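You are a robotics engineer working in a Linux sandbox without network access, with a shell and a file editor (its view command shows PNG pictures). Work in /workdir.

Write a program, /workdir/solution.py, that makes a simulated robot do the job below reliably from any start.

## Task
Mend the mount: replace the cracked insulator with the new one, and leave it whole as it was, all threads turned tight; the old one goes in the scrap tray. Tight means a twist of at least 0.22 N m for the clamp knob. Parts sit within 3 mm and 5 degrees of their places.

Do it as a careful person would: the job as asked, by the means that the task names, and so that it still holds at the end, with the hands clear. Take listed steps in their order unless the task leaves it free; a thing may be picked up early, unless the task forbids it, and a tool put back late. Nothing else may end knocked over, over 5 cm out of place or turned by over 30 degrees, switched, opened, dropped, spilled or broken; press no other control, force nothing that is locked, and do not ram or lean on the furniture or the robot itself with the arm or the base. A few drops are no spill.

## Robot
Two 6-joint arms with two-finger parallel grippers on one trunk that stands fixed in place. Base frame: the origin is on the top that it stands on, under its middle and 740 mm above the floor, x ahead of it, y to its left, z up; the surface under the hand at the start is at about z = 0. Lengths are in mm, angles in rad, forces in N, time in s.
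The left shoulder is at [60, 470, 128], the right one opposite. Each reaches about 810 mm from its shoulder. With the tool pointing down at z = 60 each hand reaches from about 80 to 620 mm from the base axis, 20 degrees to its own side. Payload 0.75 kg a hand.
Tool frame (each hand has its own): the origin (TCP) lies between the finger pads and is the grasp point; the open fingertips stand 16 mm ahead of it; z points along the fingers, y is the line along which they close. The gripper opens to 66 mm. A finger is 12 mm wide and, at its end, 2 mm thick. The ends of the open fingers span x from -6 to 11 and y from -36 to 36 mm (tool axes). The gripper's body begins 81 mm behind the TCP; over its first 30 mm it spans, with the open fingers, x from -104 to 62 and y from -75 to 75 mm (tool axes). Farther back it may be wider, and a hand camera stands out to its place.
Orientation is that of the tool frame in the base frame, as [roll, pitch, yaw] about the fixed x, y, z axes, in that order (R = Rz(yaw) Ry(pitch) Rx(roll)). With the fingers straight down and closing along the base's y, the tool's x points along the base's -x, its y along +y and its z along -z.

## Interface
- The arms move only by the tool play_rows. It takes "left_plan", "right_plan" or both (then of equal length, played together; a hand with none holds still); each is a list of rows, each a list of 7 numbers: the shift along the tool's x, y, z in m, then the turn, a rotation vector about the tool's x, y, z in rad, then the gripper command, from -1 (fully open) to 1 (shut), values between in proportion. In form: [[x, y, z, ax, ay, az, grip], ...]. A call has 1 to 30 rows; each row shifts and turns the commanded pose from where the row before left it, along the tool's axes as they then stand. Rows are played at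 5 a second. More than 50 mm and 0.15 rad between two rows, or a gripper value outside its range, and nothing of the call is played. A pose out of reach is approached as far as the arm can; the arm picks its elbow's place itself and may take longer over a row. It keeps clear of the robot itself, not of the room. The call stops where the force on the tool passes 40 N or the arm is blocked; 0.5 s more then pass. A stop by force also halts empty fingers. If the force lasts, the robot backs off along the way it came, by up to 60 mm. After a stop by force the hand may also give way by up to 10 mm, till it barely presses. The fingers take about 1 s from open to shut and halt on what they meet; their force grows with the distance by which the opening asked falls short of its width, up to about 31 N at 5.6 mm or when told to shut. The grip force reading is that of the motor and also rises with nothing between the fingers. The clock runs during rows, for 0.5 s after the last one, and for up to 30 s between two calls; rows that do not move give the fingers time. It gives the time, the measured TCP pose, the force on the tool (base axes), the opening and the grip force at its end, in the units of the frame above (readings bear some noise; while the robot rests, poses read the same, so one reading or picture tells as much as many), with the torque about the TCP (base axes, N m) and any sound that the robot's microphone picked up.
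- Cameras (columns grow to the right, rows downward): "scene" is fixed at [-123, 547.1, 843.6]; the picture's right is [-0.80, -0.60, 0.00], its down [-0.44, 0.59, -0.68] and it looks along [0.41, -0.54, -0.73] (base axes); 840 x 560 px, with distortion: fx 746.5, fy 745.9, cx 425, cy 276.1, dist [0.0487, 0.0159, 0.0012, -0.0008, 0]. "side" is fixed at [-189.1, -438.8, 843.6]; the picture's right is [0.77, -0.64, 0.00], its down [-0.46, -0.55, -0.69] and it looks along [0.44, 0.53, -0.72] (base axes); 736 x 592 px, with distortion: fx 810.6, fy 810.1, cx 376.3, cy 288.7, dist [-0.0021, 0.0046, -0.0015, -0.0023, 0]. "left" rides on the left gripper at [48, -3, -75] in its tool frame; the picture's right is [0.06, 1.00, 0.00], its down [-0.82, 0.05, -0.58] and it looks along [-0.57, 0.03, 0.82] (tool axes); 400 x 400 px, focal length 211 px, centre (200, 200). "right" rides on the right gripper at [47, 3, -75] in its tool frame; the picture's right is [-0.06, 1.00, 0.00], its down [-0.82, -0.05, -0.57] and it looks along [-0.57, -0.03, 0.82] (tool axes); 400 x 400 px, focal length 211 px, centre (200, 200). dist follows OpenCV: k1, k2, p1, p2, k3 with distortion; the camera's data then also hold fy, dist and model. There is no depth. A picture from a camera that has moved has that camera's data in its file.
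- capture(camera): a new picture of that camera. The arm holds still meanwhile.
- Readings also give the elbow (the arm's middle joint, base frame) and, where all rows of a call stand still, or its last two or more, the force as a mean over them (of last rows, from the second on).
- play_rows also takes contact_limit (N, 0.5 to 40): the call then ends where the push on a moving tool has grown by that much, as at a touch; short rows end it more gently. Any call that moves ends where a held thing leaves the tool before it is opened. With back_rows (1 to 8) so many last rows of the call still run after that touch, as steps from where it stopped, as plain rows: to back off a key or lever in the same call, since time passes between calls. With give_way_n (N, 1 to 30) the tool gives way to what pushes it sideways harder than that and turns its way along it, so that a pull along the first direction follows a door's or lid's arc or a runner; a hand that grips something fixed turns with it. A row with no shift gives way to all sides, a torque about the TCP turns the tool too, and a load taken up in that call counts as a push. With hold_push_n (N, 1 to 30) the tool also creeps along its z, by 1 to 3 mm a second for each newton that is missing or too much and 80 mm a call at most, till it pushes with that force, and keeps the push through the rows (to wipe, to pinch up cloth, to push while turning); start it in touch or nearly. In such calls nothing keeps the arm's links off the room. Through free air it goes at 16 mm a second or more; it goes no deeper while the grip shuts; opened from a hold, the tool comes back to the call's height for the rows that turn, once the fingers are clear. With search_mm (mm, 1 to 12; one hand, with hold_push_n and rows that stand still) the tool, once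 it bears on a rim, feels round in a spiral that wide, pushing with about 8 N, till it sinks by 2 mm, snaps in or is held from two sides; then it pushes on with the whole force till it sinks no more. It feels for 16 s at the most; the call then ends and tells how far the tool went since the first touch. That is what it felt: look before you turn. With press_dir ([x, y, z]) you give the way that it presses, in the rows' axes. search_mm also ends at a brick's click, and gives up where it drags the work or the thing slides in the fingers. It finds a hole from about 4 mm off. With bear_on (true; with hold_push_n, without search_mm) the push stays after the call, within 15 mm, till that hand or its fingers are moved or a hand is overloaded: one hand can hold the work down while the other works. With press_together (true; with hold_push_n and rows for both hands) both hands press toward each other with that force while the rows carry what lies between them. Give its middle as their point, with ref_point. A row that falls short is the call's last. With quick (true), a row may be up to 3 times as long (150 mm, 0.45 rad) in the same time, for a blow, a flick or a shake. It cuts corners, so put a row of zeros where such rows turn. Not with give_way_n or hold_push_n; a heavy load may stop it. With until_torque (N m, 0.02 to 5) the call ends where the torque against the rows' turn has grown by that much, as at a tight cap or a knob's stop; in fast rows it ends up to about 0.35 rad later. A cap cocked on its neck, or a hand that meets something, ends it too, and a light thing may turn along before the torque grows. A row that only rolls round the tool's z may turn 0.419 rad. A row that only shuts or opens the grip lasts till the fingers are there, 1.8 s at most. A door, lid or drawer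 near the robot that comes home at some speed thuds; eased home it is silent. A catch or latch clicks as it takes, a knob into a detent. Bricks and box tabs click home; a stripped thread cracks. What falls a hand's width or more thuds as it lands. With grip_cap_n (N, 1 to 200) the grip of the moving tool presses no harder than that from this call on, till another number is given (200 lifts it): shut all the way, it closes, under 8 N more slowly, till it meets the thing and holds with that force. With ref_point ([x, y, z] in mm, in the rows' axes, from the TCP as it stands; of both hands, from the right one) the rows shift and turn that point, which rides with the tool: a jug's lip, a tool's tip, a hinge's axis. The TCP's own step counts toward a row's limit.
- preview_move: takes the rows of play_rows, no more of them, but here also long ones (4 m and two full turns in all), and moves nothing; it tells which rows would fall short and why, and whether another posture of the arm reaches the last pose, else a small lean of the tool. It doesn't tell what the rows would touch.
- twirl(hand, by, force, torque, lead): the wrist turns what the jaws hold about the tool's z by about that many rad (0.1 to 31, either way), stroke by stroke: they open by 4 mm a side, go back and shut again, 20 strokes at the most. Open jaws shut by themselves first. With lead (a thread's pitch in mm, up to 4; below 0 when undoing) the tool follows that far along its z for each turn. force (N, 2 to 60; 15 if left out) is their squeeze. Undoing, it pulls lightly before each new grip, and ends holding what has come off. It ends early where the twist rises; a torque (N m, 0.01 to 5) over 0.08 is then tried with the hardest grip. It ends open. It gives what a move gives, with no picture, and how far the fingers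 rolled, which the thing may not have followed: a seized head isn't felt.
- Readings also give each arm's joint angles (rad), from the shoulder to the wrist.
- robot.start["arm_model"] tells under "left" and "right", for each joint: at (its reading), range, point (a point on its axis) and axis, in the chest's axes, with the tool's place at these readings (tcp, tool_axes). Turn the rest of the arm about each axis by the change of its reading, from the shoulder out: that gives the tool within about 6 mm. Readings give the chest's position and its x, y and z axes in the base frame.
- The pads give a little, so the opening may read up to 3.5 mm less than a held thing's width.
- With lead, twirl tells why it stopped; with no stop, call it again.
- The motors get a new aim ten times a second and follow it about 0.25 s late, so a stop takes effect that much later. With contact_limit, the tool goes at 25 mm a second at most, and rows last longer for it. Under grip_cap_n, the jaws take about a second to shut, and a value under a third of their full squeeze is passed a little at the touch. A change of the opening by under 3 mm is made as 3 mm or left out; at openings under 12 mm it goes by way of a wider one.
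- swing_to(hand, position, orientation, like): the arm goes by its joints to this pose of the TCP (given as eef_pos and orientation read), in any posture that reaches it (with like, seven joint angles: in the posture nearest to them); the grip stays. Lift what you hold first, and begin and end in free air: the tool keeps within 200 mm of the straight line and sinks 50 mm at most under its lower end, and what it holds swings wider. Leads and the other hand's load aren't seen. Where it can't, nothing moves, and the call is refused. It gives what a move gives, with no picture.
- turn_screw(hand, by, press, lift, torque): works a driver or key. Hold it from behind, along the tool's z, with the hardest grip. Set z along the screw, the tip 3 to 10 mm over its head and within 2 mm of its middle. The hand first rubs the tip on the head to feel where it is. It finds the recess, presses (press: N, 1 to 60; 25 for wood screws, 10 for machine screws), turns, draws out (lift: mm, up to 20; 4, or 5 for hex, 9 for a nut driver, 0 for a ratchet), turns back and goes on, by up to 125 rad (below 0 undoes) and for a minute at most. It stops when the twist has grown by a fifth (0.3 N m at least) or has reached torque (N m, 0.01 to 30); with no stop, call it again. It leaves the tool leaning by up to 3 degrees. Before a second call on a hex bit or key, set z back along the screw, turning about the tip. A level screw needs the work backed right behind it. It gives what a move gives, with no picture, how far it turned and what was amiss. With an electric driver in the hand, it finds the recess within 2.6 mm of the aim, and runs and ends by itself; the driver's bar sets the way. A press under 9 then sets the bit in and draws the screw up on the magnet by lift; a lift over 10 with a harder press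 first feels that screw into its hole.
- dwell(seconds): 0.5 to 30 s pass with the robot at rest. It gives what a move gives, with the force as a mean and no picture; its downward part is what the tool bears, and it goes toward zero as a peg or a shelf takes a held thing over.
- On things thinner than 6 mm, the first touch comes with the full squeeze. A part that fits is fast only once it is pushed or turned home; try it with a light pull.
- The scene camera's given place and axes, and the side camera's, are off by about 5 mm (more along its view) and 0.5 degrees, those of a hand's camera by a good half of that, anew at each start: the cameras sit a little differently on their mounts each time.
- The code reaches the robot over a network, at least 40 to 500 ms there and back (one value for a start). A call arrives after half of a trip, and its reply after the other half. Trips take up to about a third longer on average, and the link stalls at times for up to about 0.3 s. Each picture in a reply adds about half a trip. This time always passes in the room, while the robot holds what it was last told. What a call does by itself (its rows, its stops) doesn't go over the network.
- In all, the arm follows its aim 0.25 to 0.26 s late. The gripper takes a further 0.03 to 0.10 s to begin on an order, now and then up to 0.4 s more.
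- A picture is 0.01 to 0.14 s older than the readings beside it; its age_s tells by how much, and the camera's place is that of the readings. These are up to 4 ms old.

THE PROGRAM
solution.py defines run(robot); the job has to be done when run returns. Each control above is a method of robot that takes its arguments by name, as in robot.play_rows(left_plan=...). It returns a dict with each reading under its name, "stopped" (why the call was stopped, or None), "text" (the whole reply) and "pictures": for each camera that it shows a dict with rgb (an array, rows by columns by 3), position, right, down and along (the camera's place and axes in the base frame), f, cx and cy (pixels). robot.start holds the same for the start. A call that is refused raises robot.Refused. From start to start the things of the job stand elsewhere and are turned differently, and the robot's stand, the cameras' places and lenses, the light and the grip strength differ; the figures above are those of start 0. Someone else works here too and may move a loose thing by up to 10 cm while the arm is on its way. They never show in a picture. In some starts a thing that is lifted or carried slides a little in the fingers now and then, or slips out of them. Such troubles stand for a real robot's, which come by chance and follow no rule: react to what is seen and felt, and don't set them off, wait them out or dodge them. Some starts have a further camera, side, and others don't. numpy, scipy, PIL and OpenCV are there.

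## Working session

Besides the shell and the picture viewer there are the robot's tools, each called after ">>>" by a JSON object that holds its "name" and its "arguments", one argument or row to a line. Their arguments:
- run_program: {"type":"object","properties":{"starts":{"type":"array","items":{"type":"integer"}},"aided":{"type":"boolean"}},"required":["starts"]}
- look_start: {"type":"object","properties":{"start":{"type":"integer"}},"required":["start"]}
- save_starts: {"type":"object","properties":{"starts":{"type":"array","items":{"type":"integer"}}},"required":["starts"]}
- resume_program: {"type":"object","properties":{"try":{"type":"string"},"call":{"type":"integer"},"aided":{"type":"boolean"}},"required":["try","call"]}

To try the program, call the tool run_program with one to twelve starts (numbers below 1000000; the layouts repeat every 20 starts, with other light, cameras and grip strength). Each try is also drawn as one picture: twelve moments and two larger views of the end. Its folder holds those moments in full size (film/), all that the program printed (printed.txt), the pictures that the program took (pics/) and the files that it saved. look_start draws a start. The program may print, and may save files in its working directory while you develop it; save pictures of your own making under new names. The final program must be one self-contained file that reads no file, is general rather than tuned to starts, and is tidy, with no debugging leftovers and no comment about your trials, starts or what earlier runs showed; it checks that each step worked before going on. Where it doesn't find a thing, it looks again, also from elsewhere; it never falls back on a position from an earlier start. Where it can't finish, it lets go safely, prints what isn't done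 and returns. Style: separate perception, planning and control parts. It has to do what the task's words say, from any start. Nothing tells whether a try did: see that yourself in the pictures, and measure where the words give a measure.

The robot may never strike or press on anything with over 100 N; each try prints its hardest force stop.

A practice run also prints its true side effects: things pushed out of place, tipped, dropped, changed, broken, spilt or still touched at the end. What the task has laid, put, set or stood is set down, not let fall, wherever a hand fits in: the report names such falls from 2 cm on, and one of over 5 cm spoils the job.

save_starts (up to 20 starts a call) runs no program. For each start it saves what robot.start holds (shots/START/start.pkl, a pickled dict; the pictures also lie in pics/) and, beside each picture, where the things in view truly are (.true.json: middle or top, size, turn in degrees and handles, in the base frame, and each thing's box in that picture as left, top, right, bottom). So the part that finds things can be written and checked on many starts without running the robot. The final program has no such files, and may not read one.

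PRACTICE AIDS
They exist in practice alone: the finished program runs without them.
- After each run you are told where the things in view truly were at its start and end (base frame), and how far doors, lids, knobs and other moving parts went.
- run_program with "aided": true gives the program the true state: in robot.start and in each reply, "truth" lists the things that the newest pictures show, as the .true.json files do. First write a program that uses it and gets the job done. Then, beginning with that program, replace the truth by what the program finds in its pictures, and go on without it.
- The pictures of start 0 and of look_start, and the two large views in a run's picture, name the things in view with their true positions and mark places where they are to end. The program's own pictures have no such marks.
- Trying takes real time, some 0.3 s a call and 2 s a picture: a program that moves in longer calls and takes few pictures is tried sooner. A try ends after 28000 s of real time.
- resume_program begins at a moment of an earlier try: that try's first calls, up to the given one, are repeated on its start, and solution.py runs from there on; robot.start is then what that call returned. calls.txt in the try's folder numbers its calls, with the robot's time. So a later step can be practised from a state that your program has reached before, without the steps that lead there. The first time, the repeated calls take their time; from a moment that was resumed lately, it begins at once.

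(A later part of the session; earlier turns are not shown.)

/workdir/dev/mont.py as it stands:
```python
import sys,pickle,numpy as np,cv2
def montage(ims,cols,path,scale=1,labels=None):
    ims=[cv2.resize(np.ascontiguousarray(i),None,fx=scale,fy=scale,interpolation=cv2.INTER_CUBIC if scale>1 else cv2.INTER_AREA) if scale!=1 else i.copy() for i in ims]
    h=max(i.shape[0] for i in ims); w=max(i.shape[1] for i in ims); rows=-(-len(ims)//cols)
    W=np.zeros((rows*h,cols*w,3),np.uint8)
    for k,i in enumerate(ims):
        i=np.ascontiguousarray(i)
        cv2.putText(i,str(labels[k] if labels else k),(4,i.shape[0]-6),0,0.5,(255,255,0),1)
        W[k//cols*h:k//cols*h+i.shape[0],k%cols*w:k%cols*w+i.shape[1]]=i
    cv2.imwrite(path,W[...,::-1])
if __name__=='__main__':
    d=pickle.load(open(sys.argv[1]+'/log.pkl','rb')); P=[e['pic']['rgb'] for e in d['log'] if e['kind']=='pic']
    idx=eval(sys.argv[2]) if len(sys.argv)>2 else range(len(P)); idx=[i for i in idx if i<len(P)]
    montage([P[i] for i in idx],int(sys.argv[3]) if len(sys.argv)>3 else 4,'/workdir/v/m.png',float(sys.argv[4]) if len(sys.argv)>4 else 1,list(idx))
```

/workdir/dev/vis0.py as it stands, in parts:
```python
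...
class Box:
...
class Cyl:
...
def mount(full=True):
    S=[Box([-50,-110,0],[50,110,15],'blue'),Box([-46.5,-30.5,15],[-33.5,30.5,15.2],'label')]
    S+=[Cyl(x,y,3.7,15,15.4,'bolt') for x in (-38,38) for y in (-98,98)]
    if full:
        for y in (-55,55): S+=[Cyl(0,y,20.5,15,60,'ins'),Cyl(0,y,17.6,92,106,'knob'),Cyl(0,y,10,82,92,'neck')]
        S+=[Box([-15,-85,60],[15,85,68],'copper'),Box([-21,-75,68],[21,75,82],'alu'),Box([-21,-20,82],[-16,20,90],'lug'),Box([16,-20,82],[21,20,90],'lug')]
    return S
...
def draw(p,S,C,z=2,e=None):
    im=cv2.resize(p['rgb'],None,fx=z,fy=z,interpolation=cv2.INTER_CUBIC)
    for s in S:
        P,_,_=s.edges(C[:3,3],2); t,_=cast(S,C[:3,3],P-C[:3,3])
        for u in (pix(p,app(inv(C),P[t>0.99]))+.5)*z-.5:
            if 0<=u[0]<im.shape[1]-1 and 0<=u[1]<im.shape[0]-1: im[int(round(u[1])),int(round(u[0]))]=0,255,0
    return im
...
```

>>> {"name": "run_program", "arguments": {
  "starts": [6],
  "aided": true
}}

```text
start 6: the program ran to its end; ended at 374 s after 245 calls; force stops 0; side effects: none; picture: runs/009_start6/film.png
truly, at the start (base frame, mm): insulator middle [250.0, 192.0, 23.0], turned -78.0 degrees; insulator middle [280.0, -55.0, 38.0], turned -90.0 degrees; copper feed bar middle [280.0, 0.0, 64.0], turned -90.0 degrees; electrode holder middle [280.0, 0.0, 79.0], turned -90.0 degrees; clamp knob middle [280.0, 55.0, 94.0], turned -90.0 degrees; clamp knob middle [280.0, -55.0, 94.0], turned -90.0 degrees; cracked insulator middle [280.0, 55.0, 38.0], turned -90.0 degrees; scrap tray top [332.0, -228.0, 4.0], turned -128.0 degrees; scrap tray middle [332.0, -228.0, 18.0], turned -128.0 degrees; leaflet middle [582.0, -28.0, 133.0], turned -99.0 degrees
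truly, at the end (base frame, mm): insulator middle [250.0, 192.0, 23.0], turned -78.0 degrees; insulator middle [280.0, -55.0, 38.0], turned -90.0 degrees; copper feed bar middle [388.0, 117.0, 4.0], turned -90.0 degrees; electrode holder middle [151.0, -1.0, 11.0], turned -90.0 degrees; clamp knob middle [169.0, 120.0, 12.0], turned -30.0 degrees; clamp knob middle [170.0, -122.0, 12.0], turned -43.0 degrees; cracked insulator middle [329.0, 257.0, 23.0], turned -90.0 degrees; scrap tray top [332.0, -228.0, 4.0], turned -128.0 degrees; scrap tray middle [332.0, -228.0, 18.0], turned -128.0 degrees; leaflet middle [582.0, -28.0, 133.0], turned -99.0 degrees
   -0.4    0.0   -0.2  -0.11   0.03  -0.18 [-0.3, 1.6, -9.6] 29.7 None
   truth [('copper f', [280.0, -1.0, 108.0], -90.0, 0)]
err lift    0.1   -0.4    2.8  -0.11  -0.32   0.22 [-1.5, 4.1, -9.1] 29.7 None
   truth [('copper f', [280.0, -1.0, 137.0], -89.0, 0)]
err put   -1.0   -1.2    2.7  -0.23  -0.15   0.05 [-6.5, 7.0, 1.4] 29.7 None
   truth [('insulato', [250.0, 192.0, 23.0], -78.0, 0), ('insulato', [280.0, -55.0, 38.0], -90.0, 0), ('copper f', [388.0, 117.0, 4.0], -90.0, 0), ('electrod', [151.0, -1.0, 11.0], -90.0, 0), ('clamp kn', [169.0, 120.0, 12.0], -30.0, 0), ('clamp kn', [170.0, -122.0, 12.0], -43.0, 0), ('cracked ', [280.0, 55.0, 38.0], -90.0, 0)]
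err  n=5    0.0   -0.3   -0.6   0.17   0.03   0.05 [-1.8, 2.7, -2.9] 66.1 None
fix   281.9   54.4  129.7 | dp    4.3    4.1    2.3 | dw   1.62   0.56   2.86 271 0.15
err  n=2   -0.3   -0.3    0.0  -0.23   0.23  -0.15 [2.3, -3.3, 2.0] 66.1 None
fix   278.9   54.3   57.8 | dp    3.5    3.7    2.1 | dw   1.69   0.74   2.77 264 0.20
err  n=4    0.4    0.1   -0.5   0.06  -0.10  -0.18 [2.0, -2.9, 0.9] 66.1 None
err shut    0.4    0.2   -0.5   0.06  -0.10  -0.18 [1.1, -3.7, -0.8] 40.2 None
err lift    0.2    0.7  -12.4   0.98   0.40   0.15 [2.3, -3.2, -9.9] 40.2 None
   truth [('cracked ', [279.0, 56.0, 46.0], -90.0, 0)]
err lift   -0.1    0.9   -1.2   0.46   0.41  -0.13 [3.2, -4.3, -11.6] 40.2 None
   truth [('cracked ', [279.0, 56.0, 77.0], -90.0, 0)]
err lift   -0.2    1.3   -0.0  -0.05  -0.06   0.28 [1.2, -1.4, -8.1] 40.2 None
   truth [('cracked ', [279.0, 56.0, 98.0], -89.0, 1)]
err lift   -1.5    2.1    1.7   0.29   0.06  -0.01 [-0.6, 2.1, -7.5] 40.2 None
   truth [('cracked ', [278.0, 57.0, 120.0], -90.0, 2)]
err lift   -0.3   -0.3   -1.8  -0.05  -0.11  -0.12 [-1.6, 1.3, -8.0] 40.2 None
   truth [('cracked ', [280.0, 54.0, 146.0], -90.0, 2)]
err put    1.2   -0.8    2.5   0.18   0.01  -0.13 [-0.7, -0.7, 8.2] 40.2 None
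   truth [('insulato', [250.0, 192.0, 23.0], -78.0, 0), ('insulato', [280.0, -55.0, 38.0], -90.0, 0), ('copper f', [388.0, 117.0, 4.0], -90.0, 0), ('electrod', [151.0, -1.0, 11.0], -90.0, 0), ('clamp kn', [169.0, 120.0, 12.0], -30.0, 0), ('clamp kn', [170.0, -122.0, 12.0], -43.0, 0), ('cracked ', [329.0, 257.0, 23.0], -90.0, 0)]
fix   279.0   68.9  133.2 | dp    4.4    4.5    2.4 | dw   1.43   0.58   2.91 278 0.15
fix   249.5   46.8  135.7 | dp    4.6   -3.3    7.2 | dw   3.64   1.32   3.34 247 0.30
fix   216.7    7.2  104.3 | dp    0.5    3.1    2.3 | dw   1.43  -1.01   2.86 228 0.23
```

```bash
cd /workdir; grep -v truth runs/009_start6/printed.txt | cut -c1-110 | head -84; python3 dev/mont.py runs/009_start6 "[13,14,15,17,18,20,24,25,26,27,29,31]" 4 1
```

```text
fingercal   0.72   0.26  -0.12  -0.08   0.12  -0.68 0.10645278703292844
fix   261.8   62.6  204.2 | dp    2.7    3.3    2.7 | dw   1.49  -0.39   3.11 324 0.22
err  n=5    1.3   -0.8   -0.9  -0.18  -0.30   0.27 [1.5, -3.1, 1.6] 66.1 None
fix   281.6   54.7  133.5 | dp    3.0    3.8    2.1 | dw   1.65  -0.19   2.87 352 0.24
err  n=3   -0.1    0.8   -0.4   0.33   0.20   0.03 [-4.0, 7.6, -3.7] 66.1 None
err  n=3   -0.2   -0.3   -0.9  -0.07   0.10  -0.14 [2.3, -5.2, 0.2] 50.0 None
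err  n=2    0.3   -0.7    0.7  -0.18  -0.05   0.03 [-4.8, 10.2, -2.2] 49.7 None
err  n=2   -0.1   -0.9   -0.4  -0.17  -0.17  -0.14 [3.9, -7.9, 1.5] 49.7 None
err  n=3   -0.7    0.3    0.6   0.18   0.15  -0.48 [2.1, -4.4, 0.6] 49.7 None
err  n=2   -0.7    0.4   -0.6   0.18   0.13   0.15 [1.8, -4.3, -1.2] 49.7 None
err  n=1    0.1   -0.6   -0.2  -0.18  -0.01  -1.17 [-2.4, 5.0, -0.7] 50.4 None
err pull   -0.1    0.0    0.1   0.27   0.07   0.46 [-7.2, 14.6, -13.1] 34.6 None
err  n=3    0.3    0.0   -0.9   0.11  -0.08   0.03 [3.7, -6.9, 0.8] 49.7 None
err pull   -0.1    0.0    0.1   0.41   0.36   0.64 [2.3, -3.6, -8.9] 35.3 None
err  n=5   -0.2   -0.4    0.8  -0.13  -0.06   0.03 [4.2, -6.7, 3.7] 50.4 None
err pull   -1.2    1.2    4.4   0.45   0.43   0.75 [-0.2, 2.4, -7.0] 36.0 None
strokes 9
err put    0.1    0.0    2.6  -0.04   0.03  -0.31 [-0.5, -0.3, 13.2] 36.0 None
fingercal  -0.24  -2.93   0.28   0.02   0.15  -0.15 0.08170520977018646
fix   255.6  -50.6  200.7 | dp   -4.1    7.4   -2.5 | dw   1.72  -1.17  -4.96 282 0.20
err  n=5    0.2   -0.7   -1.4  -0.25   0.05  -0.02 [-1.1, -1.8, -4.2] 66.1 None
fix   280.4  -55.6  133.7 | dp   -3.9    7.5   -2.4 | dw   1.48  -2.46  -4.93 174 0.21
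err  n=2    0.4   -0.6    0.3   0.07  -0.15  -0.29 [1.8, 3.1, 3.9] 66.1 None
err  n=4   -0.1   -0.6   -0.6  -0.27   0.13  -0.02 [0.9, 1.3, -4.7] 50.0 None
err  n=1   -0.2    0.1    0.7   0.04   0.06  -0.81 [1.9, 2.4, -2.2] 49.7 None
err  n=1   -0.8   -0.4    0.9   0.15   0.02  -0.81 [-1.6, -1.5, 0.2] 50.0 None
err  n=1    0.2    0.3   -0.5   0.10  -0.09  -0.58 [3.9, 8.5, 2.9] 49.7 None
err  n=4    0.3    0.4    1.0   0.17  -0.15   0.22 [4.1, 8.6, 3.6] 50.0 None
err  n=2    0.8   -0.2   -0.6   0.04  -0.26  -0.41 [-3.5, -8.1, -3.2] 49.7 None
err pull    0.1   -0.1    0.3  -0.33   0.19   0.50 [-3.9, -4.4, -20.9] 36.0 None
err  n=2    0.0    0.3   -0.9  -0.01   0.04   0.22 [5.6, 11.0, 1.6] 50.0 None
err pull   -0.2   -0.3    0.4  -0.28   0.09   0.10 [1.2, 0.7, -19.0] 35.3 None
err  n=2    0.5   -0.8   -0.3  -0.18  -0.00  -0.30 [-3.7, -7.2, -4.7] 50.0 None
err pull    0.2   -0.5    5.1  -0.35   0.06   0.44 [-2.0, -3.0, -5.0] 35.3 None
strokes 9
err put    1.2    0.8    2.2   0.37   0.12  -0.10 [-1.3, 1.0, 11.3] 35.3 None
fix   281.4   63.0  201.7 | dp    2.6    5.8    1.6 | dw   1.07  -0.15   3.09 294 0.15
err  n=5    0.6   -2.3   -1.1  -0.53  -0.09   0.00 [1.6, -2.6, 1.4] 66.1 None
fix   282.2   -3.2  129.7 | dp    4.2    4.9    2.4 | dw   1.41   0.33   2.96 189 0.15
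err  n=1    0.3    0.3   -1.4   0.20  -0.01  -0.12 [1.2, -3.9, 4.7] 66.1 None
fix   279.1   -0.2   84.9 | dp    3.0    4.4    2.2 | dw   1.45  -0.01   2.85 159 0.20
err  n=5    0.6   -0.1    0.7  -0.04  -0.01   0.05 [-1.1, 3.0, 0.3] 66.1 None
err shut    0.6   -0.6    0.5  -0.16  -0.07   0.05 [1.5, -2.9, 2.7] 41.6 None
err lift   -0.7    0.5   -4.5   0.36   0.23   0.05 [-2.8, 6.5, -8.3] 41.6 None
err lift   -0.6    0.1   -7.5   0.53   0.41  -0.06 [1.7, -1.1, -10.1] 41.6 None
err lift   -1.6    1.0   -3.1   0.87   0.51   0.34 [-0.7, 1.7, -8.8] 41.6 None
err lift   -0.9   -0.2   -0.2   0.01   0.02  -0.64 [1.5, -3.8, -5.2] 41.6 None
err lift    0.3   -0.7    3.3  -0.44  -0.18   0.11 [-3.8, 6.3, -8.1] 41.6 None
err put    0.5   -1.0    2.5  -0.44  -0.13   0.17 [-0.1, 3.7, 8.3] 41.6 None
fix   276.7   62.8  202.0 | dp    1.9    6.0    0.9 | dw   1.07  -0.46   3.10 416 0.23
err  n=5    0.2   -0.4   -0.8   0.10   0.07  -0.10 [5.5, -12.8, 2.5] 66.1 None
fix   280.4   -1.4  130.2 | dp    2.1    5.0    1.9 | dw   1.22  -0.53   3.04 315 0.22
err  n=4    0.3    0.1   -1.3   0.03  -0.00   0.07 [-0.9, 1.9, -1.9] 66.1 None
fix   280.6   -0.5   76.3 | dp    2.4    4.4    2.0 | dw   1.48  -0.39   2.73 282 0.33
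err  n=3    0.1    0.4   -0.8   0.17  -0.14  -0.07 [4.4, -10.3, -1.8] 66.1 None
err shut   -0.7    0.7    0.5   0.11  -0.03   0.05 [2.2, -5.6, 0.0] 29.7 None
err lift   -1.1    1.3   -5.2   0.46   0.26  -0.18 [-0.3, 0.6, -10.9] 29.7 None
err lift   -0.9    1.1   -4.0   0.46   0.14   0.22 [1.8, -1.6, -8.0] 29.7 None
err lift   -1.4    0.0   -0.7   0.35   0.55  -0.18 [-0.8, 1.5, -9.4] 29.7 None
err lift   -0.4    0.0   -0.2  -0.11   0.03  -0.18 [-0.3, 1.6, -9.6] 29.7 None
err lift    0.1   -0.4    2.8  -0.11  -0.32   0.22 [-1.5, 4.1, -9.1] 29.7 None
err put   -1.0   -1.2    2.7  -0.23  -0.15   0.05 [-6.5, 7.0, 1.4] 29.7 None
err  n=5    0.0   -0.3   -0.6   0.17   0.03   0.05 [-1.8, 2.7, -2.9] 66.1 None
fix   281.9   54.4  129.7 | dp    4.3    4.1    2.3 | dw   1.62   0.56   2.86 271 0.15
err  n=2   -0.3   -0.3    0.0  -0.23   0.23  -0.15 [2.3, -3.3, 2.0] 66.1 None
fix   278.9   54.3   57.8 | dp    3.5    3.7    2.1 | dw   1.69   0.74   2.77 264 0.20
err  n=4    0.4    0.1   -0.5   0.06  -0.10  -0.18 [2.0, -2.9, 0.9] 66.1 None
err shut    0.4    0.2   -0.5   0.06  -0.10  -0.18 [1.1, -3.7, -0.8] 40.2 None
err lift    0.2    0.7  -12.4   0.98   0.40   0.15 [2.3, -3.2, -9.9] 40.2 None
err lift   -0.1    0.9   -1.2   0.46   0.41  -0.13 [3.2, -4.3, -11.6] 40.2 None
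err lift   -0.2    1.3   -0.0  -0.05  -0.06   0.28 [1.2, -1.4, -8.1] 40.2 None
err lift   -1.5    2.1    1.7   0.29   0.06  -0.01 [-0.6, 2.1, -7.5] 40.2 None
err lift   -0.3   -0.3   -1.8  -0.05  -0.11  -0.12 [-1.6, 1.3, -8.0] 40.2 None
err put    1.2   -0.8    2.5   0.18   0.01  -0.13 [-0.7, -0.7, 8.2] 40.2 None
fix   279.0   68.9  133.2 | dp    4.4    4.5    2.4 | dw   1.43   0.58   2.91 278 0.15
fix   249.5   46.8  135.7 | dp    4.6   -3.3    7.2 | dw   3.64   1.32   3.34 247 0.30
fix   216.7    7.2  104.3 | dp    0.5    3.1    2.3 | dw   1.43  -1.01   2.86 228 0.23
```

View /workdir/v/m.png

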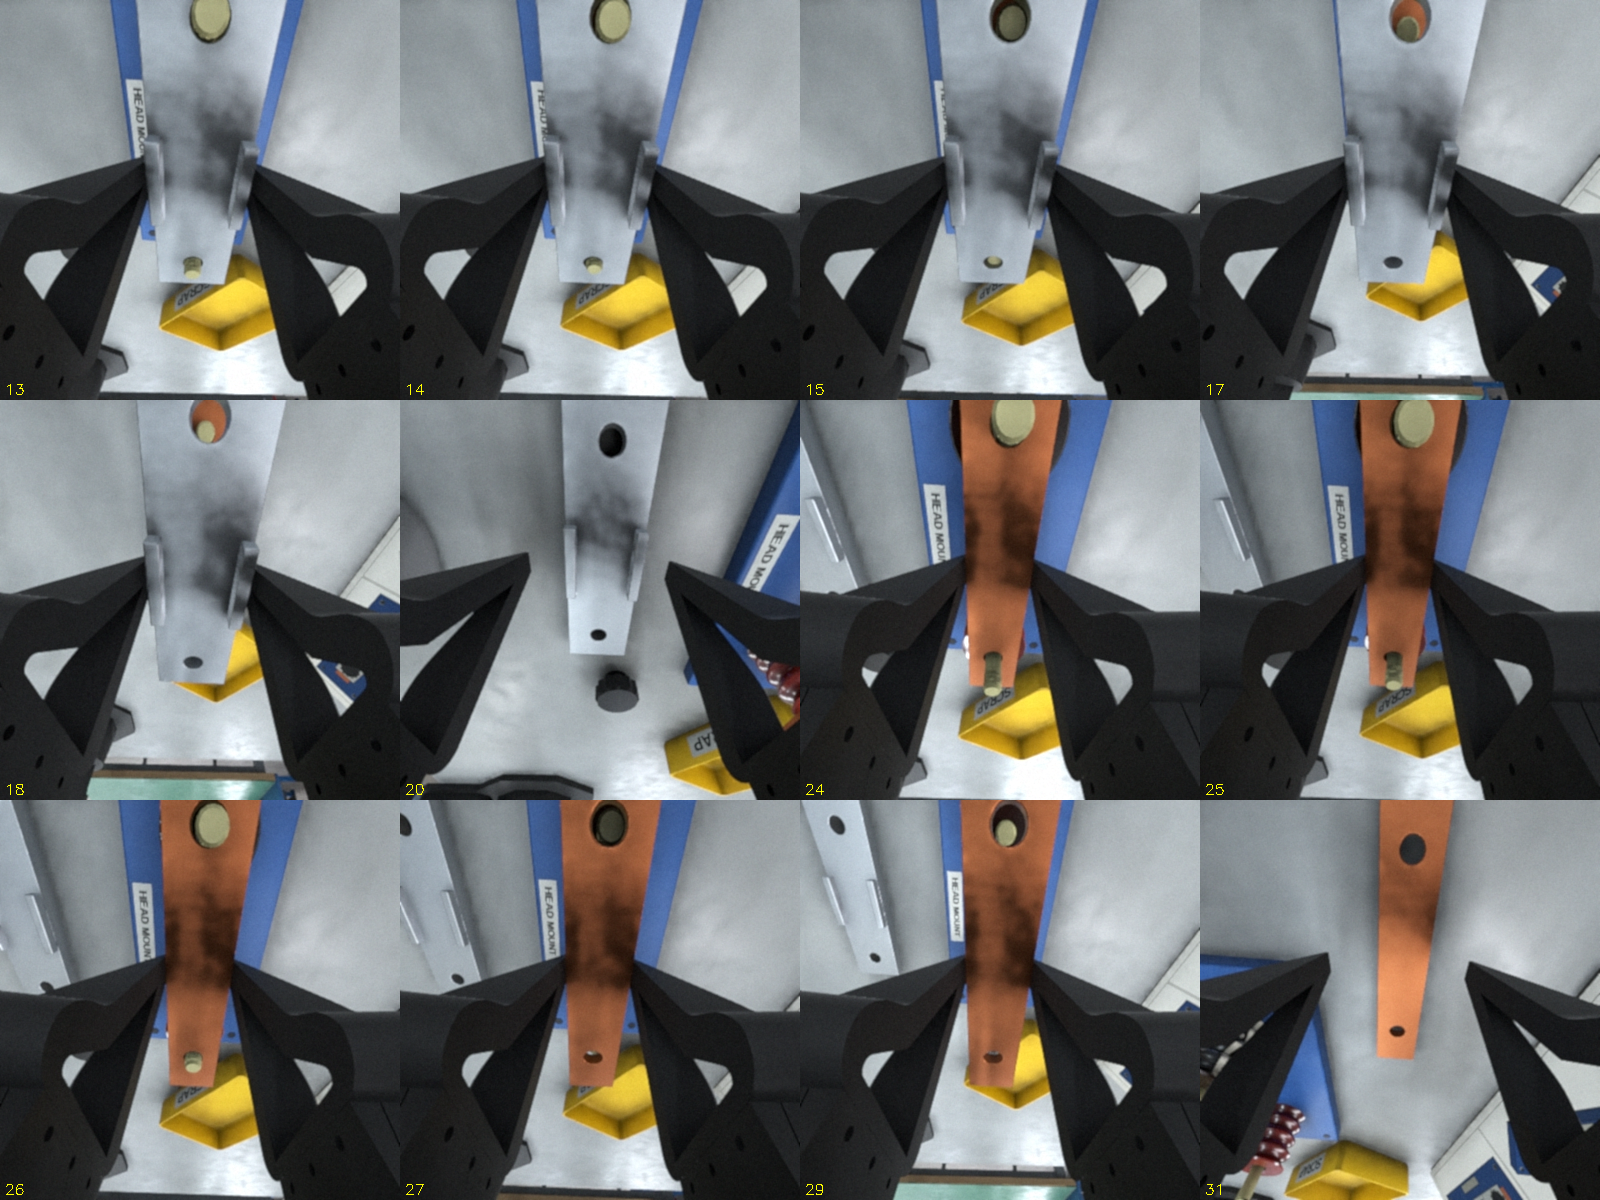

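```bash
cd /workdir; cat > dev/an6.py <<'E'
import sys; sys.path.insert(0,'/workdir/dev')
from vis0 import *
from mont import montage
d=pickle.load(open('/workdir/runs/009_start6/log.pkl','rb')); P=[e for e in d['log'] if e['kind']=='pic']
S=mount(False)+[Cyl(0,y,5,15,90,'stud') for y in (-55,55)]+[Cyl(0,-55,20.5,15,60,'ins')]
ims=[P[i]['pic']['rgb'][60:300,80:320] for i in (34,37,39,41)]
ims=[cv2.resize(i,None,fx=1.66,fy=1.66,interpolation=cv2.INTER_CUBIC) for i in ims]
for i,(x,y) in ((42,(140,100)),(44,(240,140))):
    im=draw(P[i]['pic'],S,P[i]['C'],3); ims.append(im[y*3:y*3+400,x*3:x*3+400])
S2=mount(False)+[Cyl(0,y,5,15,90,'stud') for y in (-55,55)]+[Box([-15,-85,60],[15,85,68],'copper')]+[Cyl(0,y,6,67.9,68.1,'h') for y in (-55,55)]
e=P[23]; im=draw(e['pic'],S2,e['C'],4); ims+=[im[:400,650:1050],im[880:1280,580:980]]
montage(ims,4,'/workdir/v/m.png')
E
python3 dev/an6.py
```

```text
(no output)
```

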